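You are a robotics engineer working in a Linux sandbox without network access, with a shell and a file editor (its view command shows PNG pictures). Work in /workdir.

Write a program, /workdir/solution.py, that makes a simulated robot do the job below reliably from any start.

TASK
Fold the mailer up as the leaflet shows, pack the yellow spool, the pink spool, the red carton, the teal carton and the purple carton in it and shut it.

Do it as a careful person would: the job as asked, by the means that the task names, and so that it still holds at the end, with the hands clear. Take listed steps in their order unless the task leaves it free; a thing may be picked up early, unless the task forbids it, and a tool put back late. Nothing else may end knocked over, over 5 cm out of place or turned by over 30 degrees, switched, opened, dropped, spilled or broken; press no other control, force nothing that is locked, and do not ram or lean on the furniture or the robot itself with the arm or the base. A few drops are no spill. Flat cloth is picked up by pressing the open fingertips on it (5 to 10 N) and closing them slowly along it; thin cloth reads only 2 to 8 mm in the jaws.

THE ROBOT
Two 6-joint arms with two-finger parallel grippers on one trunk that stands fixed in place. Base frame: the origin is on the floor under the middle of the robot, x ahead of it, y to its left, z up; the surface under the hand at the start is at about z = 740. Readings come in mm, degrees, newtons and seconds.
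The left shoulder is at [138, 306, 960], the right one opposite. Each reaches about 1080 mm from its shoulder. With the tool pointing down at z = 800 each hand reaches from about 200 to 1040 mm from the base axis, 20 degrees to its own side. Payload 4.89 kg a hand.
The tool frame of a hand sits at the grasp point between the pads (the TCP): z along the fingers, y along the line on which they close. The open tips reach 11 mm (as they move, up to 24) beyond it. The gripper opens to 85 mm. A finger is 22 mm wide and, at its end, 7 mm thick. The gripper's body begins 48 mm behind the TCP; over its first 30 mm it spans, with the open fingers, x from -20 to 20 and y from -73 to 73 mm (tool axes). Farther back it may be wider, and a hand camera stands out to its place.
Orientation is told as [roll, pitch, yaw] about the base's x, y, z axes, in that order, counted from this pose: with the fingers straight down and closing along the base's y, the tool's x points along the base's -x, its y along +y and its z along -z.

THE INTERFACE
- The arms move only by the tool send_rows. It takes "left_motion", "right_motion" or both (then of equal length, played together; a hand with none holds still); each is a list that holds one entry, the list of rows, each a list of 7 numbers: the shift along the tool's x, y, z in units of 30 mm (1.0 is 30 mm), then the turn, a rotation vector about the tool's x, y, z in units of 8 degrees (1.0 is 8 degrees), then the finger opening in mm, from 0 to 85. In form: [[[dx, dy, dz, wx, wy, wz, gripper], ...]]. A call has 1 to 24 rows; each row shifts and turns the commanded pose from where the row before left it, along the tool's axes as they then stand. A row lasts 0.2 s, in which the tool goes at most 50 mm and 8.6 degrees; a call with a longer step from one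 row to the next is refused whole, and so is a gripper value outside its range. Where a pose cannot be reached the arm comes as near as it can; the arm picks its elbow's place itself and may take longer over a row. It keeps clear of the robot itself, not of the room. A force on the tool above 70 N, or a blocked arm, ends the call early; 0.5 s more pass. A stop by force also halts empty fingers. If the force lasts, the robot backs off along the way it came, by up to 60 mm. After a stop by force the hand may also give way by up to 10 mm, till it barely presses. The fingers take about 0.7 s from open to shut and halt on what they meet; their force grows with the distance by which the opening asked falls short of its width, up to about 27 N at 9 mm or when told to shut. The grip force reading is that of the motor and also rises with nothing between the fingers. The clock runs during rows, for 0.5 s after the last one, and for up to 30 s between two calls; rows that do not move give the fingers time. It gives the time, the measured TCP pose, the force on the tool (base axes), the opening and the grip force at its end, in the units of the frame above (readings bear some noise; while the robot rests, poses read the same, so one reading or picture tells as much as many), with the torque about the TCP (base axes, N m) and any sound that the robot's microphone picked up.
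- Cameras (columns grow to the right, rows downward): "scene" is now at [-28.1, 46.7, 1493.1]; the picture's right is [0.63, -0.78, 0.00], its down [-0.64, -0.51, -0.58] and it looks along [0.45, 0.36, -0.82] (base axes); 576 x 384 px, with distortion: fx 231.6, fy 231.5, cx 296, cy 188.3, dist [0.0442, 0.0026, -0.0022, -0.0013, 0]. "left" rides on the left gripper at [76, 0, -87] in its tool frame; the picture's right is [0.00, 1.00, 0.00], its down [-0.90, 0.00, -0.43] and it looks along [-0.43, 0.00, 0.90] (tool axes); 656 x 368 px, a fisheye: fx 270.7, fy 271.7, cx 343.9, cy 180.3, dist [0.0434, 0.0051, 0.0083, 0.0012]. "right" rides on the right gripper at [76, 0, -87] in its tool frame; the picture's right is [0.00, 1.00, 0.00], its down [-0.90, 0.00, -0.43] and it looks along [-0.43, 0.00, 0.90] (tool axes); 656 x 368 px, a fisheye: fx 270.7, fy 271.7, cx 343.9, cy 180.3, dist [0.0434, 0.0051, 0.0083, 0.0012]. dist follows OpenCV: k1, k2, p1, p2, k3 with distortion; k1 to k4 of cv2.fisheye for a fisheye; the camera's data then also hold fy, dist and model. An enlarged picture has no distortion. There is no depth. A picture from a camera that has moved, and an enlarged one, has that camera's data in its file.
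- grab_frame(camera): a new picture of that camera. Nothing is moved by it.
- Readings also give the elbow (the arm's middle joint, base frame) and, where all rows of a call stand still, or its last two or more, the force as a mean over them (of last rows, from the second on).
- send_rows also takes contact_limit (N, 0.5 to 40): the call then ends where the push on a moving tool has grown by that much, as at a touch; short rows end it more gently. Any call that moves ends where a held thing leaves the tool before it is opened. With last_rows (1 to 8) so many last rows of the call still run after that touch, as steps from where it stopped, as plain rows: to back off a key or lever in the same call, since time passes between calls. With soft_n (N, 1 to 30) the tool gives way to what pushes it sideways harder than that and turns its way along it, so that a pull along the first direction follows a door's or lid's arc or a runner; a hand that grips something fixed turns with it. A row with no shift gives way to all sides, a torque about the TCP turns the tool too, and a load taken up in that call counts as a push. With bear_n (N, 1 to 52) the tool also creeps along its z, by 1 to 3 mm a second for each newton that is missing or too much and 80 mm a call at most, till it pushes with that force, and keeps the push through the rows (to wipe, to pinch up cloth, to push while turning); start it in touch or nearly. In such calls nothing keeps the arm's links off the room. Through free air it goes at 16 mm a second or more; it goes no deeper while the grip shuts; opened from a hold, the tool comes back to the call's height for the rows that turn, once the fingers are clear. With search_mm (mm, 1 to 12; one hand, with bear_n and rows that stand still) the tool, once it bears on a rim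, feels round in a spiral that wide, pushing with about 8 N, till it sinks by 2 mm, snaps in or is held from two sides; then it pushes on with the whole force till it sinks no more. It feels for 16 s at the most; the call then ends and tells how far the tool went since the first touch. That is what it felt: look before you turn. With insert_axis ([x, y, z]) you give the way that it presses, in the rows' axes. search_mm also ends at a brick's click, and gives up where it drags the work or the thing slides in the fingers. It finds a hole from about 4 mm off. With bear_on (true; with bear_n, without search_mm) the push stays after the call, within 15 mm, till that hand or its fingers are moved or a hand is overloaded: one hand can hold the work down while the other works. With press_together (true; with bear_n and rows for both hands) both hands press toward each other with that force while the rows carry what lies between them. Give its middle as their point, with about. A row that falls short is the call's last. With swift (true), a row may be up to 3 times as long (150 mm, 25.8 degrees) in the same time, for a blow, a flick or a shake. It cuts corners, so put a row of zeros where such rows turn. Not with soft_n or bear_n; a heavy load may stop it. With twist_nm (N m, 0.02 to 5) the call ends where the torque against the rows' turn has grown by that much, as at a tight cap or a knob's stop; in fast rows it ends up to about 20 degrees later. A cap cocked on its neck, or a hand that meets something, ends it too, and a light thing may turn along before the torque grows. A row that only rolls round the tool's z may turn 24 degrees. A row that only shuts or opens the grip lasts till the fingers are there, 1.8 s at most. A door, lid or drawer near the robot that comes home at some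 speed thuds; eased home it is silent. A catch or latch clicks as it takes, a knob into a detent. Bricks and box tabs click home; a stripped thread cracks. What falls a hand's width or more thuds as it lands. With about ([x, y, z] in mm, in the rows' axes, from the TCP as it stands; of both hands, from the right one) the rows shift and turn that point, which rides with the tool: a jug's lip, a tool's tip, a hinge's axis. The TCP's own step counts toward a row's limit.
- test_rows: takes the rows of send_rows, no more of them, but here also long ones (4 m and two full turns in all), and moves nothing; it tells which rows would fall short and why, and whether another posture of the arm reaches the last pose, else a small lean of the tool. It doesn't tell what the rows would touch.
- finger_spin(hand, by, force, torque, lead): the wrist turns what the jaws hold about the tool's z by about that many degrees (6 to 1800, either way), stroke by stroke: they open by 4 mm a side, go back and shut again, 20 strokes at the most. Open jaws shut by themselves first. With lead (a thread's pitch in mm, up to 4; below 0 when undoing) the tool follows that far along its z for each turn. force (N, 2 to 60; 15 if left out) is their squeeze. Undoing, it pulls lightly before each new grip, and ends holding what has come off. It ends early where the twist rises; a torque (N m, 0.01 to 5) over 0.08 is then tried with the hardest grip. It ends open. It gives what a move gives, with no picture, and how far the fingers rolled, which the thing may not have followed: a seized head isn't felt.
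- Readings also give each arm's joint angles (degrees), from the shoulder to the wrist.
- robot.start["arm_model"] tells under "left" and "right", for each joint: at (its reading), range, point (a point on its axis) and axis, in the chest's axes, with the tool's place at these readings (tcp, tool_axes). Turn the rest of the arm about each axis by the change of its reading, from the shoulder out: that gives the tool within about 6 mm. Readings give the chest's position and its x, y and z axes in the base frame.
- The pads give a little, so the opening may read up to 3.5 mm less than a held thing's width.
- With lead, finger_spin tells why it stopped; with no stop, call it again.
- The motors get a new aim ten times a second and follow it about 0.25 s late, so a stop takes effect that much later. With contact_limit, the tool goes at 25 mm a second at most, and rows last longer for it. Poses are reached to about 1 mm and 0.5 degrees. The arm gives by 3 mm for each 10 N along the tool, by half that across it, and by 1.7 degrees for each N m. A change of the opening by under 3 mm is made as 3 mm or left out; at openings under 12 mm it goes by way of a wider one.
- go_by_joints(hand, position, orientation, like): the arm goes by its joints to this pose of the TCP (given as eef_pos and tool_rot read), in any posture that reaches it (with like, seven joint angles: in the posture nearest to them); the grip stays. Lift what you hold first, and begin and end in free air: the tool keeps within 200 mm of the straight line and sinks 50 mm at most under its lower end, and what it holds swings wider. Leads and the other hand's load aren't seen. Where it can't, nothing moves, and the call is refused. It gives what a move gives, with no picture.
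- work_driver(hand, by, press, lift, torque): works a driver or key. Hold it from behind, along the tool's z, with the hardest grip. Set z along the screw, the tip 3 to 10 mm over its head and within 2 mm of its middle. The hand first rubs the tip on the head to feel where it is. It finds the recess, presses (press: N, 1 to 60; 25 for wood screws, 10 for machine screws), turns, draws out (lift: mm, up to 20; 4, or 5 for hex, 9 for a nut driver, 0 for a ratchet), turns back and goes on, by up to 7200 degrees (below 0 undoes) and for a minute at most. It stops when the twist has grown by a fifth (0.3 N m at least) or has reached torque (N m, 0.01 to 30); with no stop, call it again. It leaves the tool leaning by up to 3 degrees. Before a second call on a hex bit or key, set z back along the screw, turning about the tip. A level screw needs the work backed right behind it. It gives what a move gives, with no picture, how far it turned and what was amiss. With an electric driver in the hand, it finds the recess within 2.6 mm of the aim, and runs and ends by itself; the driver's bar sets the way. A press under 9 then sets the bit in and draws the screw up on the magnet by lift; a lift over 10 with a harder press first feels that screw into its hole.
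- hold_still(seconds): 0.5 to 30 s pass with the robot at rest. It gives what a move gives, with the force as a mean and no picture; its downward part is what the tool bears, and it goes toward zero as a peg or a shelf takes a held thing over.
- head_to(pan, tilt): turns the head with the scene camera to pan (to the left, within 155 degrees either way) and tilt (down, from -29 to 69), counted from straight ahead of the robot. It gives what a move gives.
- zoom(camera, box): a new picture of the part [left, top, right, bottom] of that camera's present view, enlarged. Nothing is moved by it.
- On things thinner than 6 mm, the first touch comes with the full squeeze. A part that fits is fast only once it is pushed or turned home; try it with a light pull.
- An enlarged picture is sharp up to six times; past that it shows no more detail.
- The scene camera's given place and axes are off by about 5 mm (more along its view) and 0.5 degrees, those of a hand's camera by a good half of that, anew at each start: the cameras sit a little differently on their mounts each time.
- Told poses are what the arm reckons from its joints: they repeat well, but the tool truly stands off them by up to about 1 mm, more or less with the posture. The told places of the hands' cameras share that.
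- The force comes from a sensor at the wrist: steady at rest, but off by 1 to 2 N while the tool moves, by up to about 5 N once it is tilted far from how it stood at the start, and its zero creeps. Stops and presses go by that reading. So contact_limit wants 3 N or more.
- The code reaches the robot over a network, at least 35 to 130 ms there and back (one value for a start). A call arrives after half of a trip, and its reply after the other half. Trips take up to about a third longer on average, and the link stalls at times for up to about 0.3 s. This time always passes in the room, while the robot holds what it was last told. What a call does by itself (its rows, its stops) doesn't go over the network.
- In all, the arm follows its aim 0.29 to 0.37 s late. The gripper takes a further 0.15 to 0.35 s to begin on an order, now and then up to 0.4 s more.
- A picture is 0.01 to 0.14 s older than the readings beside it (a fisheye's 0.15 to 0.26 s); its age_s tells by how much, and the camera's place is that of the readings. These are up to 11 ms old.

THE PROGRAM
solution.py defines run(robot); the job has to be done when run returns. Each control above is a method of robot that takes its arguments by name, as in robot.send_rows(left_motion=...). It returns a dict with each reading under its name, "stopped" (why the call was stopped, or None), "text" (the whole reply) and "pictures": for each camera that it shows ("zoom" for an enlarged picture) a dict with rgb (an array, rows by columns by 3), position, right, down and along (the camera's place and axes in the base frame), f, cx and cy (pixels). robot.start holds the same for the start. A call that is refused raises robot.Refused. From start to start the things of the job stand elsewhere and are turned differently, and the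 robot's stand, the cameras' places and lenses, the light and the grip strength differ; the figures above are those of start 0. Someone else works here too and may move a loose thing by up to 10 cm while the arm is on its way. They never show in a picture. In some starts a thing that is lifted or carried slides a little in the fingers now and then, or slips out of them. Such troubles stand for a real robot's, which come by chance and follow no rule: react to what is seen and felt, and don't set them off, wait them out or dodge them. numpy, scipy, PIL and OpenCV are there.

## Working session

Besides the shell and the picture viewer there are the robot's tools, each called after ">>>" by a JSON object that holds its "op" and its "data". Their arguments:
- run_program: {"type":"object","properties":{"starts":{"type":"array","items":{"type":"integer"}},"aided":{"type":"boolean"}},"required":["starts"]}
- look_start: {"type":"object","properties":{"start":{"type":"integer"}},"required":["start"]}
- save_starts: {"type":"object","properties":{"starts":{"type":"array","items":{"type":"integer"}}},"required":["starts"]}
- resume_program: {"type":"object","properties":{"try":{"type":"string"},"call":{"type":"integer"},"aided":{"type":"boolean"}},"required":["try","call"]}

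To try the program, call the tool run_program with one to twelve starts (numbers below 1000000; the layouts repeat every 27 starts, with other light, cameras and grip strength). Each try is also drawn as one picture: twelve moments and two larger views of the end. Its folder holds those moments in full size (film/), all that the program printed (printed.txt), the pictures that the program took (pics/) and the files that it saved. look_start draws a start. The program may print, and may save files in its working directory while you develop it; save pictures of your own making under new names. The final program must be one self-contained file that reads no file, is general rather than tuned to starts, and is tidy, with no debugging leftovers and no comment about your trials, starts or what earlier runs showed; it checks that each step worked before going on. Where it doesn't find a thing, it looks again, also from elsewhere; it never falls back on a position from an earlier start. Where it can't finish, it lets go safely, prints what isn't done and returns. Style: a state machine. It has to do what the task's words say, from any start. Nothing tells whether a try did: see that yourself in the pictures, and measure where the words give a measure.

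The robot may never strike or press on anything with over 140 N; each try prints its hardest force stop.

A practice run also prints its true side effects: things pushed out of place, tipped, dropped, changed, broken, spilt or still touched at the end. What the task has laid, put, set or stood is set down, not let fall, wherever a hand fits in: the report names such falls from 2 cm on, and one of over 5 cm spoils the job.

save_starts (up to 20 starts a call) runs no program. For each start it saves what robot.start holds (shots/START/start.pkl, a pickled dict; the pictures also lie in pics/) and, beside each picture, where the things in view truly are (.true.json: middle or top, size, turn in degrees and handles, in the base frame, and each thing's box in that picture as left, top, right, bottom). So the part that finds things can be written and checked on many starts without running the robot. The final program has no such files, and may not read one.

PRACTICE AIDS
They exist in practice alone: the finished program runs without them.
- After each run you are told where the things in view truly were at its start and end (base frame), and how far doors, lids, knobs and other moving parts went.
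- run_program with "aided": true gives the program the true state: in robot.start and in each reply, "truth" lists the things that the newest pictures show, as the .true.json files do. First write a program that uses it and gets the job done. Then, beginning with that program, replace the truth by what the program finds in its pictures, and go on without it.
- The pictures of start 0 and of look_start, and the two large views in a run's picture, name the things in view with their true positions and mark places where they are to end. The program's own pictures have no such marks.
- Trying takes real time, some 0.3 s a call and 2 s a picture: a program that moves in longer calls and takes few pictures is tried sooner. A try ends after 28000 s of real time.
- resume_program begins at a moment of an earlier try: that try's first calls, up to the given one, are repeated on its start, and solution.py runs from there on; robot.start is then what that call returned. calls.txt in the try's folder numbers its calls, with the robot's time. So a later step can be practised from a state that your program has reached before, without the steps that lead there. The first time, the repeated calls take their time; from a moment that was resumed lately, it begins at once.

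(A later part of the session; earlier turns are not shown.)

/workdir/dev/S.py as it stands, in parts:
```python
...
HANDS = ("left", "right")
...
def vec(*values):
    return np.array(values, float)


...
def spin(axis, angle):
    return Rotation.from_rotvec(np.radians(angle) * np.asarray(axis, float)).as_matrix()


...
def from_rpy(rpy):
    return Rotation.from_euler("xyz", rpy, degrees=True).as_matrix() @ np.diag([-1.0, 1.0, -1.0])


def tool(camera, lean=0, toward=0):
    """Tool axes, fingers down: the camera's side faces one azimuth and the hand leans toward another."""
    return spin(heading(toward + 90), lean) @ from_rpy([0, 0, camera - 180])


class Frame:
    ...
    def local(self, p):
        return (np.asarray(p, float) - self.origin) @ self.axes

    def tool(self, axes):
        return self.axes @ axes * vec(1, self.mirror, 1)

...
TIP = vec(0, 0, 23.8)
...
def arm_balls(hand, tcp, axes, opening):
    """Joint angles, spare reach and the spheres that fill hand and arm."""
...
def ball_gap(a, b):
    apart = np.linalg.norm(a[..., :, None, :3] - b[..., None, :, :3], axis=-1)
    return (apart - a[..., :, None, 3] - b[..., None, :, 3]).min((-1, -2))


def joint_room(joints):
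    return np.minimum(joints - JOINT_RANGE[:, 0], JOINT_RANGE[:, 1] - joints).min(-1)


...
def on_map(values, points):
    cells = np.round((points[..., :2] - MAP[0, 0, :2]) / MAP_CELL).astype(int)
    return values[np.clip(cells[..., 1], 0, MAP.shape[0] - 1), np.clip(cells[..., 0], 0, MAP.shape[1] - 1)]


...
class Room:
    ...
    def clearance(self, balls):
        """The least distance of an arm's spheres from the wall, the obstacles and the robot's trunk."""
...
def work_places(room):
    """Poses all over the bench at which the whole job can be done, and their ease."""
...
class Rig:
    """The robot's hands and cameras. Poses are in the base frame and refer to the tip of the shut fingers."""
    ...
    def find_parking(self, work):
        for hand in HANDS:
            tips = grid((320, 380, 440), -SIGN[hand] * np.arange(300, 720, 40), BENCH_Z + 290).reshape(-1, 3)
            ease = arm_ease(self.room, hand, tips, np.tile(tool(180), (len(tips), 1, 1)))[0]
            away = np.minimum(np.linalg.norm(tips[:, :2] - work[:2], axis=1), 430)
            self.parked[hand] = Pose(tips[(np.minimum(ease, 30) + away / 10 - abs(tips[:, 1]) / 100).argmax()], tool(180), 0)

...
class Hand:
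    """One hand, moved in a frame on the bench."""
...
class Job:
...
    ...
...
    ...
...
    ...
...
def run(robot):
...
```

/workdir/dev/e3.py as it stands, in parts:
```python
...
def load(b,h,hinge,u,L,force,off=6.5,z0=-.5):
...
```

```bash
            tip, axes, opening = (*stop, None)[:3] if isinstance(stop, tuple) else (stop, None, None)
            last = poses[-1]
            poses.append(Pose(last.tip if tip is None else self.frame.point(tip),
                              last.axes if axes is None else self.frame.tool(axes),
                              last.opening if opening is None else opening))
        return {self.name: poses[1:]}

    def go(self, *stops, **how):
        return self.rig.play(self.way(*stops), **how)

    def grip(self, opening, pause=3):
        self.go((None, None, opening), pause=pause)
        return self.rig.width(self.name)

    def aim(self):
        return self.frame.local(self.rig.aim[self.name].tip)

    def tip(self):
        return self.frame.local(self.rig.measured(self.name, 0).tip)

    def force(self):
        return self.rig.force(self.name) @ self.frame.axes

    def rise(self, height):
        tip = self.tip()
        self.go(tip + Z * 10, vec(*tip[:2], max(height, tip[2] + 12)))
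E
cat > h_fold.py <<'E'


# ---------------------------------------------------------------- working the card with the fingers

HOVER = 80
PAD = 6.5
BACK_PROFILE = [0, 7, 10, 38, 45, 90], [PAD, PAD, 12, 12, 30, 60]  # the shut fingers' half width over their tip
EDGE_PROFILE = [0, 38, 42, 62, 66, 104, 108], [11, 11, 13, 13, 20, 20, 54]


def outer_face(*panels):
    """The outer face of panels (length, crease angle) in a row, as (out, up) from the first crease, 1 mm apart."""
    start, angle, points = vec(0, THICK / 2), 0, []
    for length, crease in panels:
        angle += crease
        along = heading(angle)[:2]
        points.append(start + heading(angle - 90)[:2] * THICK / 2
                      + np.linspace(0, length, int(length) + 1)[:, None] * along)
        start = start + length * along
    return np.concatenate(points)


def beside(face, height, profile=BACK_PROFILE):
    """How far out upright fingers with their tip at a height stand when they touch a face."""
    face = face[face[:, 1] >= min(height, face[:, 1].max()) - 0.5]
    return (face[:, 0] + np.interp(face[:, 1] - height, *profile)).max()


def hold(hand, point, axes, force, against=0):
    """Presses the shut fingers on the flat card, with a force that leans a little against the work."""
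    touch = vec(*point, THICK - min(axes[2] @ (x, y, 0) for x in (-9, 9) for y in (-6, 6)))
    push = (against * 0.15 - Z) * force
    hand.go((touch + Z * 6, axes))
    hand.go(touch, touch + 0.17 * push + 0.15 * axes[:, 2] * (axes[:, 2] @ push), step=4, pause=1)
    if hand.force()[2] < 0.4 * force:
        raise Failed("the hand does not bear on the card")


def hold_corner(hand):
    """Presses on the top of the front wall, at its left end."""
    hand.go((vec(-93.5, -69, 62), HOLD_CORNER))
    hand.go(vec(-93, -68.5, 49.5), step=5, pause=1)
    if hand.force()[2] < 5:
        raise Failed("the hand does not bear on the front wall")


def lift_edge(hand, crease, out, length, axes, force, top):
    """Catches a flat panel's edge with the fingertip and lifts it along its arc."""
    def at(radius, angle=0):
        return crease + out * (PAD + radius * cos(angle)) + Z * (radius * sin(angle) - 2)

    for attempt in range(3):
        hand.go((at(length + 8) + Z * 40, axes), at(length + 6) + Z * 10, at(length + 4) + Z * 3, at(length + 4),
                step=30, pause=1)
        radius = length - force / 3.5
        while radius > length - 12:
            hand.go(at(radius), step=3, pause=1)
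            push = hand.force() @ out
            if push > 0.85 * force:
                break
            radius -= np.clip((force - push) / 2.7, 0.8, 2.5)
        if radius > length - 12:
            hand.go(*(at(radius, angle) for angle in np.linspace(0, top, 9)[1:]), pause=1)
            if np.linalg.norm(hand.force()) > 0.4 * force:
                hand.go(hand.aim() + out * 10)
                return
        hand.go(hand.tip() + Z * 25)
        force += 1.5
    raise Failed("the fingertip does not catch the card's edge")


def fold_panel(hand, crease, out, length, axes, top, seconds):
    """Gets the fingers behind a raised panel and folds it over to an angle for a while."""
    def at(angle):
        height = max(1, length * sin(angle) - 14) if angle < 90 else max(6, (length - 13) * sin(angle) + 1.5 - 1.5 * cos(angle))
        return crease + out * (beside(outer_face((length, angle)), height) - 0.7) + Z * height

    behind = crease + out * (length + 15)
    hand.go((behind + Z * min(hand.aim()[2], 30), axes), behind + Z * 12, step=25)
    hand.go(behind + Z, *(at(angle) for angle in np.linspace(14, top, (top - 14) // 8)), step=12, pause=1)
    hand.rig.wait(seconds)
    hand.go(*(at(top - back) + Z * 8 for back in (20, 40, 60)), step=15)
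    hand.rise(HOVER)


def fold_ear(hand, end, first, top):
    """Sweeps the ear at one end (-1 front, 1 back) of the standing right side inward."""
    def at(angle):
        along, normal = vec(-sin(angle), end * cos(angle), 0), vec(cos(angle), end * sin(angle), 0)
        return vec(SIDE_X, end * EAR_Y, 24) + along * 40 + normal * (1.5 + 11 * abs(normal[1]) + 12 * abs(normal[0]))

    hand.go((at(first) + Z * 50, UPRIGHT), at(first))
    hand.go(*(at(angle) for angle in np.linspace(first + 15, top, 13)), step=25, pause=1)
    hand.rig.wait(3)
    hand.go(*(at(top - back) for back in (20, 40, 60, 78)), at(top - 78) + Z * 50, step=20)


def roll_front(hand):
    """Curls the inner wall, stands the front wall up and rolls the inner wall over the ears. The hand stays on it."""
    crease, out = vec(25, -WALL_Y, 0), -Y

    def behind(wall, curl):
        face = outer_face((WALL_LEN, wall), (TOP_LEN, curl * 0.6), (INNER_LEN, curl * 0.4))
        height = max(0.5, face[-17, 1] if wall + curl > 90 else face[-1, 1] - 16)
        return crease + out * beside(face, height) + Z * height

    def over(curl):
        reach, height = outer_face((WALL_LEN, 88), (TOP_LEN, curl * 0.7), (INNER_LEN, curl * 0.3))[-18]
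        return crease + out * reach + Z * (height + PAD * abs(sin(88 + curl) / cos(88 + curl)) + 1.5)

    lift_edge(hand, vec(25, -121, 0), out, 51, SIDEWAYS, force=14, top=52)
    start = crease + out * (WALL_LEN + TOP_LEN + INNER_LEN + 13)
    hand.go(start + Z * 25, start + Z * 0.5, step=15, pause=1)
    hand.go(*(behind(*angles) for angles in ((0, 20), (0, 35), (0, 48), (10, 52), (20, 52), (30, 50))),
            *((behind(wall, 48), tool(0, (wall - 30) / 4, 0)) for wall in (40, 50, 60, 70, 80, 88)), step=15, pause=1)
    hand.go(*(over(curl) for curl in (60, 75, 90, 100, 110)), step=8, pause=1)
    if hand.force()[2] < 4:
        raise Failed("the inner wall is not under the finger")


def pinch_front(hand, other):
    """Straddles the rolled front wall and squeezes the inner wall against the ears."""
    hand.go(vec(5, 25, 30), (vec(-50, 30, 100), tool(150, 25, 140)), (vec(-65, -30, 100), STRADDLE, 40),
            vec(-60, -61, 75), pause=2)
    hand.go(vec(-60, -61, 42), step=6, pause=1)
    hand.go((vec(-60, -59, 28), None, 32), (vec(-60, -61, 14), None, 26), step=4, pause=1)
    other.go(other.aim() + vec(30, 0, 70))
    hand.go((vec(-60, -67, 14), None, 14), pause=2)
    hand.go((vec(-60, -68, 14), None, 3), pause=4)
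    for _ in range(4):
        if hand.rig.width(hand.name) < 12:
            break
        hand.rig.wait(1.5)
    width = hand.rig.width(hand.name)
    hand.grip(46)
    hand.rise(HOVER + 10)
    if not 6 < width < 12:
        raise Failed("the inner wall does not go home")


def press_tabs(hand):
    """Presses on the wall's top till the tabs click into their slots."""
    hand.go((vec(20, -63.5, 57), SIDEWAYS))
    for height in (48, 45, 42, 39):
        hand.go(vec(20, -63.5, height), step=3, pause=2)
        if hand.force()[2] > 17:
            break
    pressed = hand.force()[2] > 10
    hand.rise(HOVER)
    if not pressed or "click" not in hand.rig.heard:
        raise Failed("the tabs do not click home")


def swing_back_wall(hand):
    """Takes the lid by its flap and swings it up, under a light pull, so that the back wall's crease gives."""
    def at(angle):
        lean = 0.45 * angle
        return (vec(40, WALL_Y, 1.5) + vec(0, cos(angle), sin(angle)) * 182 + vec(0, -sin(lean), cos(lean)) * 8.5,
                tool(0, lean, -90))

    hand.go((vec(40, FLAP_Y, 10), SIDEWAYS), pause=1)
    hand.grip(0, pause=4)
    hand.go(*(at(angle) for angle in (5, 10, 15, 20, 30, 40, 50, 60, 70, 80, 88, 94)), step=25, pause=1)
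    hand.rig.wait(3)
    hand.go(*(at(angle) for angle in (80, 70, 60, 50, 45)), step=25)
    hand.grip(50)
    tip, axes = at(45)
    hand.go(tip - axes[:, 2] * 50)


def close_lid(tucker, pusher):
    """One hand pushes the lid over; the other holds the box, then tucks the flap in behind the front wall."""
    def on_lid(wall, lid, along=55):
        face = outer_face((WALL_LEN, wall), (134, lid))[49:]
        height = face[along, 1] if wall + lid > 90 else face[-1, 1] - (134 - along)
        reach = beside(face[along:] if wall + lid > 90 else face, height, EDGE_PROFILE)
        return vec(-20, WALL_Y + reach, height)

    def on_flap(lid, slope, down):
        return (vec(-20, WALL_Y - LID_LEN * sin(lid), 49.5 + LID_LEN * cos(lid)) - vec(0, cos(slope), sin(slope)) * down
                + vec(0, -sin(slope), cos(slope)) * 1.5 - TUCK[:, 1] * np.sign(TUCK[1, 1]) * PAD)

    hold_corner(tucker)
    pusher.go((vec(-20, 260, 55), BACKWARD))
    pusher.go(*(on_lid(*place) for place in (
        (28, 0, 98), (35, 0, 98), (45, 0, 96), (55, 0, 93), (65, 3, 88), (75, 6, 82), (83, 8, 76), (90, 8, 70),
        (90, 18, 65), (90, 28, 62), (90, 36, 58), (90, 43), (90, 50), (90, 57), (90, 64))), step=15, pause=1)
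    tip = tucker.tip()
    tucker.go(tip + (-1, 0, 3), tip + (-10, -5, 8), step=8)
    tucker.go(vec(-110, -125, 80), step=20)
    pusher.go(on_lid(90, 69), step=15)
    tucker.go((vec(-60, -120, 98), TUCK), vec(-20, -106, 97), on_flap(68, 15, 35), step=25)
    tucker.go(*(on_flap(68, *place) for place in ((30, 34), (45, 32), (60, 30), (72, 28.5), (85, 27))), step=6, pause=1)
    for way, lid in ((on_flap(72, 88, 27), 75), (on_flap(75, 90, 25), 78), (on_flap(75, 90, 25) - Y * 10, 82)):
        tucker.rig.play({**tucker.way(way), **pusher.way(on_lid(90, lid))}, step=4, pause=1)
        if pusher.force()[2] > 16:
            tucker.go(vec(-30, -130, 90))
            raise Failed("the flap or a wing catches on a wall")
    tucker.go(vec(-30, -130, 90))
    pusher.go(on_lid(90, 90), step=4, pause=2)
    sunk = pusher.tip()[2] < on_lid(90, 86)[2]
    pusher.rise(HOVER + 40)
    if not sunk:
        raise Failed("the lid does not go down")
E
cat > i_job.py <<'E'


# ---------------------------------------------------------------- the job

SLOTS = {  # in the order of packing: the place in the box, the way the jaws close and the width between them
    "purple carton": ((0, 46), 90, 32),
    "red carton": ((0, 7), 0, 52),
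    "teal carton": ((0, -33.5), 0, 52),
    "yellow spool": ((-59, 1), 90, 50),
    "pink spool": ((59, 1), 90, 50),
}
SIDE_OF = {1: "right", -1: "left"}
LOCKED = {"front wall": 90, "wall top": 92, "inner wall": 87, "left side": 90, "right side": 90,
          "left front ear": 90, "right front ear": 90}
SHUT = {"back wall": 89, "lid": 90, "flap": 88, "left back ear": 90, "right back ear": 90}


class State(enum.Enum):
    SURVEY = "find the mailer and the things"
    ARRANGE = "make room to work"
    SIDES = "fold up the sides"
    EARS = "fold in the ears"
    FRONT = "roll over the front wall"
    TABS = "lock the tabs in their slots"
    WINGS = "crease the wings"
    FLAP = "crease the flap"
    BACK = "fold up the back wall"
    PACK = "pack the things"
    SHUT = "shut the lid"
    DONE = "done"


class Job:
    """The state machine. Each state's method does one piece of work, checks it and returns the next state."""

    def __init__(self, robot):
        self.rig = Rig(robot)
        self.pose, self.angles, self.items, self.packed = None, {}, {}, set()
        self.places, self.calibrated_at, self.locked, self.slides = None, None, False, 0
        self.handlers = {State.SURVEY: self.survey, State.ARRANGE: self.arrange, State.SIDES: self.fold_side,
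                         State.EARS: self.fold_ears, State.FRONT: self.fold_front, State.TABS: self.lock_tabs,
                         State.WINGS: self.crease_wing, State.FLAP: self.crease_flap, State.BACK: self.fold_back,
                         State.PACK: self.pack_item, State.SHUT: self.shut_lid}

    def run(self):
        state, failures = State.SURVEY, collections.Counter()
        while state is not State.DONE:
            try:
                state = self.handlers[state]()
            except Failed as trouble:
                print(f"Trouble trying to {state.value}: {trouble}.")
                failures[state] += 1
                self.let_go()
                if failures[state] > 4:
                    print("Not done: " + ", ".join(left.value for left in self.remaining()) + ".")
                    break
                state = State.SURVEY if self.places is None else State.ARRANGE
        self.withdraw()

    # ---- what is known

    def unfolded(self, part, least):
        """The mirrors that bring a panel which is not yet folded to the right hand."""
        return [mirror for mirror, side in SIDE_OF.items() if self.angles.get(f"{side} {part}", 0) < least]

    def remaining(self):
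        angle = self.angles.get
        pending = {State.SIDES: self.unfolded("side", 75),
                   State.EARS: self.unfolded("front ear", 70) + self.unfolded("back ear", 70),
                   State.FRONT: angle("front wall", 0) < 80, State.TABS: not self.locked,
                   State.WINGS: self.unfolded("wing", 80), State.FLAP: angle("flap", 0) < 35,
                   State.BACK: angle("back wall", 0) < 25, State.PACK: len(self.packed) < len(SLOTS),
                   State.SHUT: angle("lid", 0) < 85}
        return [state for state, waiting in pending.items() if waiting]

    def next_state(self):
        return (self.remaining() + [State.DONE])[0]

    def parts_left(self):
        users = {"sides": {State.SIDES, State.EARS, State.WINGS}, "front": {State.FRONT, State.TABS},
                 "flap": {State.FLAP}, "back": {State.BACK}, "lid": {State.SHUT}}
        return [part for part, states in users.items() if states & set(self.remaining())]

    def loose_items(self):
        return {name: pose for name, pose in self.items.items() if name not in self.packed}

    def things(self, without=None):
        """Points on the mailer and on the things that lie about."""
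        points = [Frame(self.pose).point(card_points(self.angles))]
        for name, pose in self.items.items():
            if name != without:
                points += [(*pose[:2], BENCH_Z + ITEM_HEIGHT) + item_outline(name, pose[2]) * size for size in (1, 0.5)]
        return cKDTree(np.concatenate(points))

    # ---- getting about

    def travel(self, **goals):
        self.rig.travel(goals, self.things())

    def park(self, *hands):
        away = {hand: self.rig.parked[hand] for hand in hands
                if np.linalg.norm(self.rig.aim[hand].tip - self.rig.parked[hand].tip) > 10}
        if away:
            self.travel(**away)

    def let_go(self):
        """Takes both hands up and off the work."""
        for hand in HANDS:
            aim = self.rig.aim[hand] = self.rig.measured(hand, self.rig.aim[hand].opening)
            rise = max(BENCH_Z + HOVER + 20 - aim.tip[2], 10)
            with contextlib.suppress(Failed):
                self.rig.play({hand: [aim._replace(tip=aim.tip + Z * rise)]}, step=20)

    def withdraw(self):
        if self.rig.parked:
            with contextlib.suppress(Failed):
                self.park(*HANDS)

    def hands(self, mirror):
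        frame = Frame(self.pose, mirror)
        return Hand(self.rig, frame.left, frame), Hand(self.rig, frame.right, frame)

    def approach(self, mirror, left, right):
        """Brings both hands to stops over the mailer, makes sure where it lies and returns them."""
        for _ in range(3):
            before = self.pose
            hands = self.hands(mirror)
            self.travel(**{hand.name: hand.way((*stop, 0)[:3])[hand.name][0] for hand, stop in zip(hands, (left, right))})
            self.locate()
            if np.linalg.norm((self.pose - before) * (1, 1, 3)) < 12:
                return self.hands(mirror)
            if work_ease(self.rig.room, self.pose[None], self.parts_left())[0] < 2:
                break
        raise Failed("the mailer has been moved")

    # ---- looking

    def mailer_views(self):
        middle = Frame(self.pose).point(MIDDLE)
        near = [hand for hand in HANDS if np.linalg.norm(self.rig.aim[hand].tip - middle) < 400]
        return [self.rig.zoom(np.concatenate(outlines(self.pose, self.angles)))] + [self.rig.look(hand) for hand in near]

    def locate(self):
        """Finds the mailer's pose anew. Returns the pictures."""
        for attempt in range(3):
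            views = self.mailer_views()
            pose, _, share = fit_mailer(views, self.pose, self.angles, loose=list(self.angles))
            if share > 0.55:
                self.pose = pose
                return views
            if attempt:
                self.park(*HANDS)
            guess, share = search_mailer(self.rig.look("scene"), self.angles, self.pose, self.pose[2] + np.arange(-45, 46, 5))
            if share > 0.35:
                self.pose = guess
        raise Failed("the mailer is not to be seen")

    def confirm(self, wanted, *otherwise):
        """Checks in pictures that creases stand as wanted rather than in one of some other ways."""
        self.angles = {**self.angles, **wanted}
        views = self.locate()
        shapes = [self.angles] + [{**self.angles, **angles} for angles in otherwise]
        self.angles = likeliest(views, self.pose, shapes)
        if self.angles is not shapes[0]:
            raise Failed("the card has sprung back")

    def calibrate(self):
        """Learns how the cameras sit on their mounts from pictures of the flat blank. Returns the pictures."""
        for _ in range(3):
            self.park(*HANDS)
            self.locate()
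            before, views = self.pose, []
            for hand in HANDS:
                for pose in self.rig.viewpoints(hand, Frame(self.pose).point(MIDDLE), 2):
                    self.travel(**{hand: pose})
                    views.append(self.rig.look(hand))
                self.park(hand)
            views += self.locate()[:1]
            if np.linalg.norm(self.pose - before) < 4:
                self.pose, _, share = fit_mailer(views, self.pose, {}, cameras=list(self.rig.errors), reaches=(20, 10, 4, 2))
                if share > 0.6:
                    self.calibrated_at = self.pose
                    return views
        raise Failed("the pictures of the blank do not agree")

    def spot_item(self, name, views):
        """The pose of a thing in the picture that shows it best, or None."""
        allowed = (self.rig.room.inset(MAP) > -10) & (np.linalg.norm(MAP - Frame(self.pose).point(MIDDLE), axis=-1) < 640)
        pose, score = max((find_item(view, name, allowed) for view in views), key=lambda fit: fit[1])
        return pose if score > 0.54 else None

    def search_item(self, name):
        """Looks for a thing again, first from where the hands are, then from over the bench."""
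        pose = self.spot_item(name, [self.rig.look(camera) for camera in self.rig.errors])
        room = self.rig.room
        middle = room.bench.local(Frame(self.pose).point(MIDDLE))
        targets = [room.bench.point((middle[0] + x, y, 0)) for x, y in ((0, 250), (-300, 180), (280, 180), (-300, 400), (280, 400))]
        if name in self.items:
            targets.insert(0, vec(*self.items[name][:2], BENCH_Z))
        for target in targets:
            hand = min(HANDS, key=lambda hand: np.linalg.norm(shoulder(hand) - target))
            for viewpoint in self.rig.viewpoints(hand, target, 1) if pose is None else ():
                self.park(OTHER[hand])
                self.travel(**{hand: viewpoint})
                pose = self.spot_item(name, [self.rig.look(hand), self.rig.look("scene")])
        if pose is None:
            raise Failed(f"the {name} is not to be seen")
        self.items[name] = pose

    # ---- handling the things

    def grips(self, name, pose, width, floor=0.0):
        """Ways to grip a thing across a width, with their ease, the easiest first: (ease, hand, pose)."""
        turns = range(0, 360, 15) if "spool" in name else np.array([0, 180]) + 90 * (width == ITEMS[name][0])
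        things, opening = self.things(without=name), min(width + 22, 85)
        tip = vec(*pose[:2], BENCH_Z + floor + 2 + tip_depth(width) - TIP[2])
        options = []
        for hand, turn in itertools.product(HANDS, turns):
            axes = tool(pose[2] + turn)
            ease, balls = arm_ease(self.rig.room, hand, tip + np.outer((8, 45, HOVER), Z), np.tile(axes, (3, 1, 1)), opening)
            near = balls[:, :HAND_BALLS + 5]
            gap = (things.query(near[..., :3])[0] - near[..., 3]).min() + 10
            detour = abs(solve_arm(hand, tip, axes)[0][5]) / 60 + np.linalg.norm(tip - shoulder(hand)) / 200
            options.append((min(ease.min(), gap, 25) - detour + 5, hand, Pose(tip, axes, opening)))
        return sorted(options, key=lambda option: -option[0])

    def pick(self, name, widths):
        """Grips a thing and lifts it a little. Returns the hand and the width gripped."""
        for _ in range(4):
            floor = THICK * self.in_box(self.items[name], 20)
            ease, hand, grip, width = max(((*self.grips(name, self.items[name], width, floor)[0], width) for width in widths),
                                          key=lambda option: option[0])
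            if ease < -6:
                raise Failed(f"the hands have no room at the {name}")
            self.park(OTHER[hand])
            self.travel(**{hand: grip._replace(tip=grip.tip + Z * HOVER)})
            pose, score = fit_item(self.rig.look(hand), name, self.items[name], floor)
            if score < 0.45:
                self.search_item(name)
                continue
            shift = vec(*(pose - self.items[name])[:2], 0)
            turn = wrap(2 * (pose[2] - self.items[name][2])) / 2 * ("carton" in name)
            self.items[name] = pose
            if np.linalg.norm(shift) < 20 and abs(turn) < 20:
                break
        else:
            raise Failed(f"the {name} is not where it was")
        grip = Pose(grip.tip + shift, spin(Z, turn) @ grip.axes, grip.opening)
        self.rig.play({hand: [grip._replace(tip=grip.tip + Z * rise) for rise in (50, 20)]}, step=25)
        if self.rig.play({hand: [grip]}, step=5, contact_limit=8) and self.rig.aim[hand].tip[2] > grip.tip[2] + 4:
            raise Failed(f"a finger came down on the {name}")
        self.rig.play({hand: [grip._replace(opening=width - 5)]}, pause=5)
        if not width - 4.2 < self.rig.width(hand) < width + 3:
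            self.rig.play({hand: [grip]}, pause=4)
            raise Failed(f"the {name} is not in the grip")
        self.rig.play({hand: [Pose(grip.tip + Z * 12, grip.axes, width - 5)]}, step=12)
        return hand, width

    def carry(self, name, hand, place, height):
        """Brings the held thing to a height over a place, keeping it as low as the way allows."""
        width = self.rig.aim[hand].opening + 5
        self.rig.travel({hand: Pose(place.tip + Z * height, place.axes, width - 5)}, self.things(without=name), loaded=True)
        if self.rig.width(hand) < width - 4.2:
            raise Failed(f"the {name} has slipped out")

    def set_down(self, hand, place):
        """Lowers the held thing till it stands, opens and rises."""
        held = self.rig.aim[hand].opening
        self.rig.play({hand: [Pose(vec(*place.tip[:2], self.rig.aim[hand].tip[2]), place.axes, held)]}, step=15)
        self.rig.play({hand: [Pose(place.tip - Z * 0.5, place.axes, held)]}, step=5, contact_limit=6)
        there = self.rig.aim[hand]._replace(opening=held + 12)
        self.rig.play({hand: [there]}, pause=4)
        self.rig.play({hand: [there._replace(tip=vec(*there.tip[:2], BENCH_Z + HOVER + 5))]}, step=25, pause=2)

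    def in_box(self, pose, slack=0):
        x, y, _ = Frame(self.pose).local((*pose[:2], 0))
        return abs(x) < 70 + slack and -42 - slack < y < 52 + slack

    def put_aside(self, name, route):
        """Moves a thing to the nearest free place off the blank's route."""
        room, reach = self.rig.room, ITEMS[name][0] / 2
        hand, width = self.pick(name, {ITEMS[name][0], ITEMS[name][1]} - {75})
        spots = MAP[::4, ::4][(room.inset(MAP[::4, ::4]) > 50) & (room.low[::4, ::4] > 70)]
        others = np.array([pose[:2] for other, pose in self.items.items() if other != name])
        space = np.minimum(item_room(route, spots) - reach - 25, cKDTree(others).query(spots[:, :2])[0] - 100)
        held = self.rig.aim[hand]
        options = []
        for turn in range(-90, 91, 45):
            axes = spin(Z, turn) @ held.axes
            ease = np.min([arm_ease(room, hand, spots + Z * rise, np.tile(axes, (len(spots), 1, 1)), 85)[0]
                           for rise in (10, HOVER)], 0)
            cost = (np.linalg.norm(spots - held.tip, axis=1) / 25 + abs(turn) / 30
                    + np.maximum(25 - ease, 0) + np.maximum(-space, 0))
            options.append((cost.min(), turn, axes, spots[cost.argmin()]))
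        _, turn, axes, spot = min(options, key=lambda option: option[0])
        place = Pose(spot + Z * (2 + tip_depth(width) - TIP[2]), axes, width)
        self.carry(name, hand, place, 12)
        self.set_down(hand, place)
        self.items[name] = vec(*spot[:2], self.items[name][2] + turn)

    def slide(self, route):
        """Presses fingertips on the card and slides it along the first part of a route."""
        def lies_flat(name):
            return name is None or (not self.angles.get(name) and lies_flat(PANELS[name][0]))

        part, fingers = plan_push(self.rig.room, route, [name for name in PUSH_SPOTS if lies_flat(name)])
        self.park(*(set(HANDS) - set(fingers)))

        def poses(pose, height):
            return {hand: Pose(Frame(pose).point(spot + Z * height), Frame(pose).tool(axes), 0)
                    for hand, (spot, axes) in fingers.items()}

        self.travel(**poses(self.pose, HOVER))
        self.locate()
        if np.linalg.norm((self.pose - part[0]) * (1, 1, 3)) > 12:
            return
        self.rig.play({hand: [pose] for hand, pose in poses(self.pose, 9).items()})
        self.rig.play({hand: [pose] for hand, pose in poses(self.pose, -0.5).items()}, step=4, pause=1)
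        track = [poses(pose + (self.pose - part[0]), -0.5) for pose in part]
        self.rig.play({hand: [stop[hand] for stop in track] for hand in fingers}, step=14, pause=1)
        self.pose = part[-1]
        self.rig.play({hand: [poses(self.pose, rise)[hand] for rise in (10, HOVER + 30)] for hand in fingers}, pause=2)
        self.locate()

    # ---- the states

    def survey(self):
        rig = self.rig
        views = [rig.look(camera) for camera in rig.errors]
        pan, tilt = rig.readings["head pan, tilt"]
        for turn in (-35, 35, 0):
            self.pose, share = search_mailer(views[0], {}, (600, 0), range(-180, 180, 5))
            if share > 0.45:
                break
            views[0] = rig.turn_head(pan + turn, tilt)
        else:
            raise Failed("the blank is not to be seen")
        rig.room = Room(*find_bench(views[0], self.pose))
        rig.room.add_obstacles([rig.balanced(view) for view in views], map_mask(outlines(self.pose, {})))
        rig.find_parking(self.pose)
        views += self.calibrate() + [rig.look("scene")]
        rig.room = Room(*find_bench(views[0], self.pose))
        known = map_mask(outlines(self.pose, {}))
        rig.room.add_obstacles(views, known)
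        for name in ITEMS:
            self.items[name] = self.spot_item(name, views[3:])
            if self.items[name] is None:
                del self.items[name]
                self.search_item(name)
            known |= distance_map(item_mask(name, self.items[name])) < 14
        rig.room.add_obstacles(views, known)
        self.places = work_places(rig.room)
        return State.ARRANGE

    def arrange(self):
        self.locate()
        route = plan_slide(self.rig.room, self.places, self.pose, self.loose_items(), self.parts_left())
        blocking = in_the_way(route, self.loose_items())
        self.slides += 1
        if self.slides > 25:
            raise Failed("there is no place with room to work")
        if blocking:
            self.put_aside(blocking[0], route)
        elif len(route) > 1:
            self.slide(route)
        else:
            self.rig.find_parking(self.pose)
            if not self.angles and np.linalg.norm((self.pose - self.calibrated_at)[:2]) > 40:
                self.calibrate()
            return self.next_state()
        return State.ARRANGE

    def raise_panel(self, mirror, name, held, holding, crease, out, length, axes, top, force=10):
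        """One hand holds the card down while the other lifts a panel by its edge and folds it over."""
        holder, worker = self.approach(mirror, (vec(*held, HOVER), holding), (crease + out * (length + 15) + Z * HOVER, axes))
        hold(holder, held, holding, 35, out)
        if self.angles.get(name, 0) < 15:
            lift_edge(worker, crease, out, length, axes, force, top=42)
        fold_panel(worker, crease, out, length, axes, top, seconds=4 if top > 90 else 1)
        holder.rise(HOVER + 20)

    def fold_side(self):
        mirror = self.unfolded("side", 75)[0]
        side = SIDE_OF[mirror]
        self.raise_panel(mirror, f"{side} side", (-45, 0), HOLD_BESIDE, X * SIDE_X, X, SIDE_LEN, UPRIGHT, 165)
        self.confirm({f"{side} side": 90, f"{side} front ear": -35, f"{side} back ear": -35},
                     *({f"{side} side": angle, f"{side} front ear": 0, f"{side} back ear": 0} for angle in (0, 25, 50)))
        return self.next_state()

    def fold_ears(self):
        mirror = min(self.unfolded("front ear", 70) + self.unfolded("back ear", 70))
        side = SIDE_OF[mirror]
        holder, worker = self.approach(mirror, (vec(-45, 0, HOVER), HOLD_BESIDE), (vec(145, -95, HOVER), UPRIGHT))
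        hold(holder, (-45, 0), HOLD_BESIDE, 15)
        ears = {f"{side} front ear": (-1, 150, 82), f"{side} back ear": (1, 163, 94)}
        for name, (end, top, _) in ears.items():
            if self.angles[name] < 70:
                fold_ear(worker, end, -62, top)
        holder.rise(HOVER + 20)
        self.confirm({f"{side} side": 85, **{name: rest for name, (_, _, rest) in ears.items()}},
                     *({name: angle} for name in ears for angle in (-35, 10)))
        return self.next_state()

    def fold_front(self):
        holder, worker = self.approach(better_mirror(self.rig.room, self.pose, "front"),
                                       (vec(10, 20, HOVER + 10), HOLD_BEHIND), (vec(25, -186, HOVER), SIDEWAYS))
        hold(holder, (10, 20), HOLD_BEHIND, 38, -Y)
        roll_front(worker)
        self.rig.heard = ""
        pinch_front(holder, worker)
        self.confirm(LOCKED, *({"front wall": wall, "wall top": 40, "inner wall": 40} for wall in (0, 25, 50)))
        return self.next_state()

    def lock_tabs(self):
        _, worker = self.approach(better_mirror(self.rig.room, self.pose, "front"),
                                  (vec(-130, -40, HOVER + 60), STRADDLE), (vec(20, -63.5, HOVER), SIDEWAYS))
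        press_tabs(worker)
        self.locked = True
        return self.next_state()

    def crease_wing(self):
        mirror = self.unfolded("wing", 80)[0]
        name = f"{SIDE_OF[mirror]} wing"
        self.raise_panel(mirror, name, (-40, 200), HOLD_BESIDE, vec(WING_X, 200, 0), X, WING_LEN, UPRIGHT, 165)
        self.confirm({name: 92}, *({name: angle} for angle in (0, 25, 50)))
        return self.next_state()

    def crease_flap(self):
        self.raise_panel(better_mirror(self.rig.room, self.pose, "flap"), "flap", (0, 160), HOLD_BEFORE,
                         Y * FLAP_Y, Y, FLAP_LEN, SIDEWAYS, 88, force=12)
        self.confirm({"flap": 50}, {"flap": 0}, {"flap": 20})
        return self.next_state()

    def fold_back(self):
        holder, worker = self.approach(better_mirror(self.rig.room, self.pose, "back"),
                                       (vec(-94, -70, HOVER + 10), HOLD_CORNER), (vec(40, FLAP_Y, HOVER), SIDEWAYS, 72))
        hold_corner(holder)
        swing_back_wall(worker)
        holder.rise(HOVER + 20)
        self.confirm({"back wall": 39}, {"back wall": 0}, {"back wall": 15}, {"back wall": 0, "lid": 35})
        return self.next_state()

    def pack_item(self):
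        name = next(name for name in SLOTS if name not in self.packed)
        slot, closing, width = SLOTS[name]
        if self.grips(name, self.items[name], width)[0][0] < 0:
            self.put_aside(name, self.pose[None])
        hand, _ = self.pick(name, [width])

        def place(camera):
            frame = Frame(self.pose)
            return Pose(frame.point((*slot, THICK + 2 + tip_depth(width) - TIP[2])), frame.tool(tool(camera)), width)

        def merit(camera):
            tip, axes, _ = place(camera)
            wrists = [solve_arm(hand, *pose[:2])[0][5] for pose in (place(camera), self.rig.aim[hand])]
            return (min(arm_ease(self.rig.room, hand, tip + Z * 30, axes, width)[0], 15)
                    - abs(wrists[0] - wrists[1]) / 60 - 5 * (wrap(camera) == 90))

        camera = max((closing - 90, closing + 90), key=merit)
        for _ in range(3):
            before = self.pose
            self.carry(name, hand, place(camera), 56)
            self.locate()
            if np.linalg.norm((self.pose - before) * (1, 1, 3)) < 12:
                break
        self.set_down(hand, place(camera))
        pose, score = fit_item(self.rig.look(hand), name, place(camera).tip, THICK)
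        self.items[name] = pose
        if score < 0.35 or not self.in_box(pose):
            raise Failed(f"the {name} is not in its place")
        self.packed.add(name)
        return self.next_state()

    def shut_lid(self):
        tucker, pusher = self.approach(better_mirror(self.rig.room, self.pose, "lid"),
                                       (vec(-94, -70, HOVER + 10), HOLD_CORNER), (vec(-20, 265, 170), BACKWARD))
        close_lid(tucker, pusher)
        self.rig.wait(4)
        self.confirm(SHUT, *({"back wall": wall, "lid": lid, "flap": 55} for wall, lid in ((85, 70), (65, 55), (50, 50))))
        return self.next_state()


def run(robot):
    Job(robot).run()
E
sed -i 's/^import collections$/import collections\nimport contextlib/' a_base.py
cat > ../dev/log.py <<'E'


# ---- dev logging
import time as _time
np.set_printoptions(suppress=True,precision=1,linewidth=220)
_T={}; _F=open('log.txt','w'); _J=[None]; _N=[0]
def _log(*a): print(*a,file=_F,flush=True)
def _ab(n): return ''.join(w[0] for w in n.split()[1:]) if n!='mailer lid' else 'lid'
def _truth(L):
    fresh=[t for t in L.get('truth',[])]
    for t in fresh: _T[t['name']]=t
    return ' '.join(f"{_ab(t['name'])}={t['now']:.0f}" for t in sorted(fresh,key=lambda t:t['name']) if 'now' in t and t['name'].startswith('mailer') and abs(t['now'])>1.5)
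_call=Rig.call
def _c(self,control,**a):
    L=_call(self,control,**a); _N[0]+=1; s=_truth(L); J=_J[0]
    if control=='send_rows' and J.pose is not None:
        f=Frame(J.pose); o=[]
        for h in HANDS:
            if h+'_motion' in a:
                ax=from_rpy(L[h+'_tool_rot']); o.append(f"{h[0]}{f.local(L[h+'_eef_pos']+ax@TIP)} F{(L[h+'_ft_force']-self.unloaded[h])@f.axes} w{L[h+'_gripper_width']}")
        ex=[l[:140] for l in L['text'].split('\n') if not l.startswith(('time_s','left_','right_','chest','head pan','left joints','right joints'))]
        import sys; fr=sys._getframe(1); names=[]
        while fr: 
            if fr.f_code.co_name not in('play','go','_w','run','<module>','travel','grip') and fr.f_globals is globals(): names.append(f'{fr.f_code.co_name}:{fr.f_lineno}')
            fr=fr.f_back
        _log(' ',_N[0],L['time_s'],names[0] if names else '',*o,'|',s,*ex)
    return L
Rig.call=_c
def _wrap(name):
    f=getattr(Job,name)
    def _w(self,*a,**k):
        _J[0]=self
        if name not in('locate','travel'): _log('##',name,*[x for x in a if isinstance(x,str)],'call',_N[0],'t',self.rig.readings['time_s'],'cpu',round(_time.process_time()))
        try: r=f(self,*a,**k)
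        except Failed as e: _log('!! FAILED',name,e); raise
        m=_T.get('mailer')
        if name in('locate','calibrate'):
            _log('  @',name,self.pose,'err',m and np.array([*(self.pose[:2]-m['centre'][:2]),wrap(self.pose[2]-m['yaw'])]),'tilt',m and m['tilt'],'share',_S[0],'|',' '.join(f"{_ab(n)}={t['now']:.0f}" for n,t in sorted(_T.items()) if 'now' in t and n.startswith('mailer') and abs(t['now'])>1.5))
        if name=='calibrate': _log('   errors',*self.rig.errors.values())
        if name in('survey','pick','put_aside','pack_item'):
            _log('   items',*[f"{n.split()[0]}{p}"+(f"e{p[:2]-_T[n]['centre'][:2]}" if n in _T else '') for n,p in self.items.items() if name=='survey' or n in a or (name=='pack_item' and n in self.packed)])
        if name=='survey':
            import pickle; pickle.dump((self.rig.room.__dict__|{'bench':self.rig.room.bench.__dict__},self.pose,self.items),open('room.pkl','wb'))
        return r
    setattr(Job,name,_w)
for _n in('survey','arrange','fold_side','fold_ears','fold_front','lock_tabs','crease_wing','crease_flap','fold_back','pack_item','shut_lid','locate','calibrate','pick','put_aside','slide','search_item'): _wrap(_n)
_S=[0]; _fit=fit_mailer
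def fit_mailer(*a,**k):
    r=_fit(*a,**k); _S[0]=round(r[2],2); return r
E
cat > ../dev/build <<'E'
#!/bin/bash
# build [files...]: solution.py = sources (+ dev files)
cd /workdir; dev/cat; cat dev/S.py "$@" > solution.py; python3 -m py_compile solution.py; python3 -m pyflakes dev/S.py 2>/dev/null; wc -l solution.py; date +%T
E
chmod +x ../dev/build; cd ..; dev/build dev/log.py; python3 -c "import scipy,cv2,numpy,sys;print(scipy.__version__,cv2.__version__,numpy.__version__,sys.version)"; head -5 runs/045_start7/calls.txt
```

```text
1820 solution.py
11:11:05
1.16.1 4.12.0 2.3.5 3.13.15 (main, Aug  5 2026, 12:25:43) [GCC 15.3.0]
1 0.1 s zoom
2 0.2 s zoom
3 0.3 s zoom
4 0.4 s zoom
5 3.3 s send_rows
```

```bash
cd /workdir/dev; cat > mock.py <<'E'
import sys,pickle,time,numpy as np,S
from S import *
from util import survey
np.set_printoptions(suppress=True,precision=0,linewidth=200)
def callers():
    f=sys._getframe(2); o=[]
    while f: o.append(f.f_code.co_name); f=f.f_back
    return o
class Mock:
    class Refused(Exception): pass
    def __init__(s,k):
        s.start=pickle.load(open(f'/workdir/shots/{k}/start.pkl','rb')); s.L=dict(s.start); s.t=0; s.n=0; s.notes={}
        s.P={h:(vec(*s.L[h+'_eef_pos']),from_rpy(s.L[h+'_tool_rot']),85) for h in HANDS}; s.q={}
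    def note(s,kind,v):
        c=[x for x in callers() if x not in('play','go','call','send_rows','run','<module>','grip','rise')][:3]; k=kind+':'+'<'.join(c); s.notes[k]=min(s.notes.get(k,99),round(float(v)))
    def send_rows(s,**a):
        s.n+=1; N=len([v for k,v in a.items() if 'motion' in k][0][0]); assert 1<=N<=24; s.t+=N*.2+.6
        for i in range(N):
            B={}
            for h in HANDS:
                p,R,g=s.P[h]
                if h+'_motion' in a:
                    r=vec(*a[h+'_motion'][0][i]); assert np.linalg.norm(r[:3])*30<=50 and np.linalg.norm(r[3:6])*8<=8.6 and 0<=r[6]<=85,r
                    p,R,g=s.P[h]=(p+R@r[:3]*30,R@spin(r[3:6],8),r[6])
                q,sp,B[h]=arm_balls(h,p,R,g)
                if sp<4: s.note('reach',sp)
                if joint_room(q)<2: s.note('joint',joint_room(q))
                if h in s.q and abs(q-s.q[h]).max()>60: s.note('jump',0)
                s.q[h]=q
                c=s.job.rig.room.clearance(B[h])
                if c<-2: s.note('room',c)
            g=ball_gap(B['left'][:-7],B['right'][:-7])
            if g<-12: s.note('gap',g)
        L=dict(s.L); c=callers()
        for h in HANDS:
            p,R,g=s.P[h]; L[h+'_eef_pos']=list(p); L[h+'_tool_rot']=list(Rotation.from_matrix(R@np.diag([-1,1,-1.])).as_euler('xyz',degrees=True)); L[h+'_gripper_width']=10 if 'pinch_front' in c else g+3
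        L.update(stopped=None,text='',heard='click'); s.L=L; return L
    def hold_still(s,seconds): s.t+=seconds; return s.L
def force(self):
    f=sys._getframe(1); n=f.f_code.co_name
    return f.f_locals['out']*15 if n=='lift_edge' else Z*(5 if n=='close_lid' else 20)
Hand.force=force
Job.locate=lambda s:[None]; Rig.look=lambda s,c:None; S.likeliest=lambda v,p,sh:sh[0]; S.fit_mailer=lambda v,p,a,**k:(p,a,1)
S.fit_item=lambda v,n,near,floor=0:(vec(*near[:2],near[2]%180),1)
def sv(s):
    s.rig.room,s.pose,s.items=survey(s.k); s.rig.find_parking(s.pose); s.calibrate(); s.places=work_places(s.rig.room); return State.ARRANGE
Job.survey=sv
for k in map(int,sys.argv[1:]) if sys.argv[1:] else range(27):
    m=Mock(k); t=time.process_time(); j=m.job=Job(m); j.k=k; j.run(); print(k,'sim',round(m.t),'calls',m.n,'cpu',round(time.process_time()-t),'loops',j.slides,j.pose,m.notes,flush=True)
E
python3 mock.py 14 0 2>&1 | tail -20
```

```text
14 sim 497 calls 216 cpu 5 loops 3 [484. -90. -80.] {}
0 sim 505 calls 217 cpu 6 loops 3 [ 542.  294. -136.] {'joint:close_lid<shut_lid': 1, 'joint:travel<travel<park': 1}
```

```bash
cd /workdir/dev; (python3 mock.py $(seq 1 13) > o1 2>&1 &) ; python3 mock.py $(seq 15 26) > o2 2>&1; sleep 8; cat o1 o2 | cut -c1-260
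```

```text
1 sim 462 calls 210 cpu 8 loops 3 [ 611.  -89. -104.] {}
Trouble trying to pack the things: the hands have no room at the pink spool.
Trouble trying to pack the things: the hands have no room at the pink spool.
Trouble trying to pack the things: the hands have no room at the pink spool.
Trouble trying to pack the things: the hands have no room at the pink spool.
Trouble trying to pack the things: the hands have no room at the pink spool.
Not done: pack the things, shut the lid.
2 sim 447 calls 199 cpu 8 loops 7 [560.  24. -88.] {}
Trouble trying to pack the things: the hands have no room at the pink spool.
Trouble trying to pack the things: the hands have no room at the pink spool.
Trouble trying to pack the things: the hands have no room at the pink spool.
Trouble trying to pack the things: the hands have no room at the pink spool.
Trouble trying to pack the things: the hands have no room at the pink spool.
Not done: pack the things, shut the lid.
3 sim 469 calls 210 cpu 10 loops 8 [ 615.  -50. -112.] {}
4 sim 532 calls 234 cpu 8 loops 5 [ 582. -120.  -64.] {}
Trouble trying to pack the things: the hands have no room at the yellow spool.
Trouble trying to pack the things: the hands have no room at the yellow spool.
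Trouble trying to pack the things: the hands have no room at the yellow spool.
Trouble trying to pack the things: the hands have no room at the yellow spool.
Trouble trying to pack the things: the hands have no room at the yellow spool.
Not done: pack the things, shut the lid.
5 sim 427 calls 186 cpu 5 loops 7 [ 524.  298. -128.] {}
6 sim 444 calls 198 cpu 4 loops 2 [ 627.   37. -120.] {}
7 sim 476 calls 208 cpu 5 loops 2 [ 529.   33. -152.] {}
Trouble trying to pack the things: the hands have no room at the yellow spool.
Trouble trying to pack the things: the hands have no room at the yellow spool.
Trouble trying to pack the things: the hands have no room at the yellow spool.
Trouble trying to pack the things: the hands have no room at the yellow spool.
Trouble trying to pack the things: the hands have no room at the yellow spool.
Not done: pack the things, shut the lid.
8 sim 447 calls 199 cpu 6 loops 8 [ 527.  301. -128.] {}
9 sim 521 calls 228 cpu 6 loops 4 [ 597. -106.  -96.] {}
10 sim 509 calls 226 cpu 6 loops 4 [ 582.  -82. -112.] {}
11 sim 504 calls 226 cpu 6 loops 4 [ 618.  -40. -112.] {}
12 sim 525 calls 231 cpu 6 loops 5 [ 519.  292. -128.] {}
Trouble trying to pack the things: the hands have no room at the yellow spool.
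Trouble trying to pack the things: the hands have no room at the yellow spool.
Trouble trying to pack the things: the hands have no room at the yellow spool.
Trouble trying to pack the things: the hands have no room at the yellow spool.
Trouble trying to pack the things: the hands have no room at the yellow spool.
Not done: pack the things, shut the lid.
13 sim 441 calls 198 cpu 6 loops 8 [ 620.  -40. -112.] {}
15 sim 525 calls 231 cpu 10 loops 5 [581.  20. -48.] {}
16 sim 495 calls 216 cpu 5 loops 3 [ 601.    9. -112.] {}
17 sim 509 calls 226 cpu 6 loops 4 [ 609.   22. -112.] {}
18 sim 491 calls 216 cpu 6 loops 3 [ 517.  308. -128.] {}
Trouble trying to pack the things: the hands have no room at the pink spool.
Trouble trying to pack the things: the hands have no room at the pink spool.
Trouble trying to pack the things: the hands have no room at the pink spool.
Trouble trying to pack the things: the hands have no room at the pink spool.
Trouble trying to pack the things: the hands have no room at the pink spool.
Not done: pack the things, shut the lid.
19 sim 479 calls 214 cpu 6 loops 9 [579. 253. 216.] {}
20 sim 492 calls 215 cpu 6 loops 3 [595.  64. -78.] {}
Trouble trying to pack the things: the hands have no room at the yellow spool.
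Trouble trying to pack the things: the hands have no room at the yellow spool.
Trouble trying to pack the things: the hands have no room at the yellow spool.
Trouble trying to pack the things: the hands have no room at the yellow spool.
Trouble trying to pack the things: the hands have no room at the yellow spool.
Not done: pack the things, shut the lid.
21 sim 431 calls 197 cpu 9 loops 8 [ 614.  -41. -112.] {}
22 sim 548 calls 238 cpu 11 loops 6 [523. 136. -56.] {}
Trouble trying to pack the things: the hands have no room at the yellow spool.
Trouble trying to pack the things: the hands have no room at the yellow spool.
Trouble trying to pack the things: the hands have no room at the yellow spool.
Trouble trying to pack the things: the hands have no room at the yellow spool.
Trouble trying to pack the things: the hands have no room at the yellow spool.
Not done: pack the things, shut the lid.
23 sim 511 calls 227 cpu 10 loops 11 [ 648. -129.  -48.] {}
Trouble trying to pack the things: the hands have no room at the yellow spool.
Trouble trying to pack the things: the hands have no room at the yellow spool.
Trouble trying to pack the things: the hands have no room at the yellow spool.
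Trouble trying to pack the things: the hands have no room at the yellow spool.
Trouble trying to pack the things: the hands have no room at the yellow spool.
Not done: pack the things, shut the lid.
24 sim 456 calls 202 cpu 10 loops 8 [ 603.  -52. -104.] {}
Trouble trying to pack the things: the hands have no room at the yellow spool.
Trouble trying to pack the things: the hands have no room at the yellow spool.
Trouble trying to pack the things: the hands have no room at the yellow spool.
Trouble trying to pack the things: the hands have no room at the yellow spool.
Trouble trying to pack the things: the hands have no room at the yellow spool.
Not done: pack the things, shut the lid.
25 sim 440 calls 197 cpu 7 loops 8 [ 530.  293. -128.] {}
26 sim 533 calls 234 cpu 9 loops 5 [ 570. -145.  256.] {}
```

```bash
cd /workdir/dev; cat > t8.py <<'E'
from S import *
from util import survey
np.set_printoptions(suppress=True,precision=0,linewidth=200)
for k in (2,3,5,8,13,19,21,23,24,25):
    room,p,items=survey(k)
    for n in('yellow spool','pink spool'):
        tip=vec(*items[n][:2],740); best=None
        for c in range(0,360,15):
            A=tool(c); q,sp,b=arm_balls('left',tip+np.outer((8,45,80),Z)-A@TIP,np.tile(A,(3,1,1)),72)
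            e=(sp.min()-8,joint_room(q).min()*2-6,room.clearance(b).min())
            if best is None or min(e)>min(best[0]): best=e,c
        if min(best[0])<12: print(k,n,tip[:2],np.array(best[0]),best[1],'tall',on_map(room.tall,tip).round(),'low',on_map(room.low,tip).round(),'wall',(room.depth-room.bench.local(tip)[1]).round())
E
python3 t8.py
```

```text
2 pink spool [952. 188.] [-13. -10.   7.] 0 tall 96.0 low 96.0 wall 300.0
3 pink spool [977. 226.] [-28. -10.  18.] 0 tall 114.0 low 114.0 wall 348.0
5 yellow spool [429. 692.] [448.  61. -20.] 150 tall 45.0 low 45.0 wall 473.0
8 yellow spool [316. 686.] [534.  33. -16.] 255 tall 48.0 low 45.0 wall 575.0
13 yellow spool [965. 265.] [ -9. -10.  15.] 15 tall 93.0 low 93.0 wall 400.0
19 pink spool [403. 662.] [486.  48. -17.] 195 tall 47.0 low 47.0 wall 504.0
21 yellow spool [907.  35.] [-21. -10.  21.] 0 tall 115.0 low 47.0 wall 286.0
23 yellow spool [983. 252.] [-29. -12.  12.] 0 tall 148.0 low 45.0 wall 466.0
24 yellow spool [975. 292.] [-15. -10. 102.] 15 tall 167.0 low 167.0 wall 431.0
25 yellow spool [468. 620.] [452.  59. -35.] 0 tall 152.0 low 152.0 wall 423.0
25 pink spool [338. 664.] [534.  33. -40.] 0 tall 48.0 low 48.0 wall 553.0
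```

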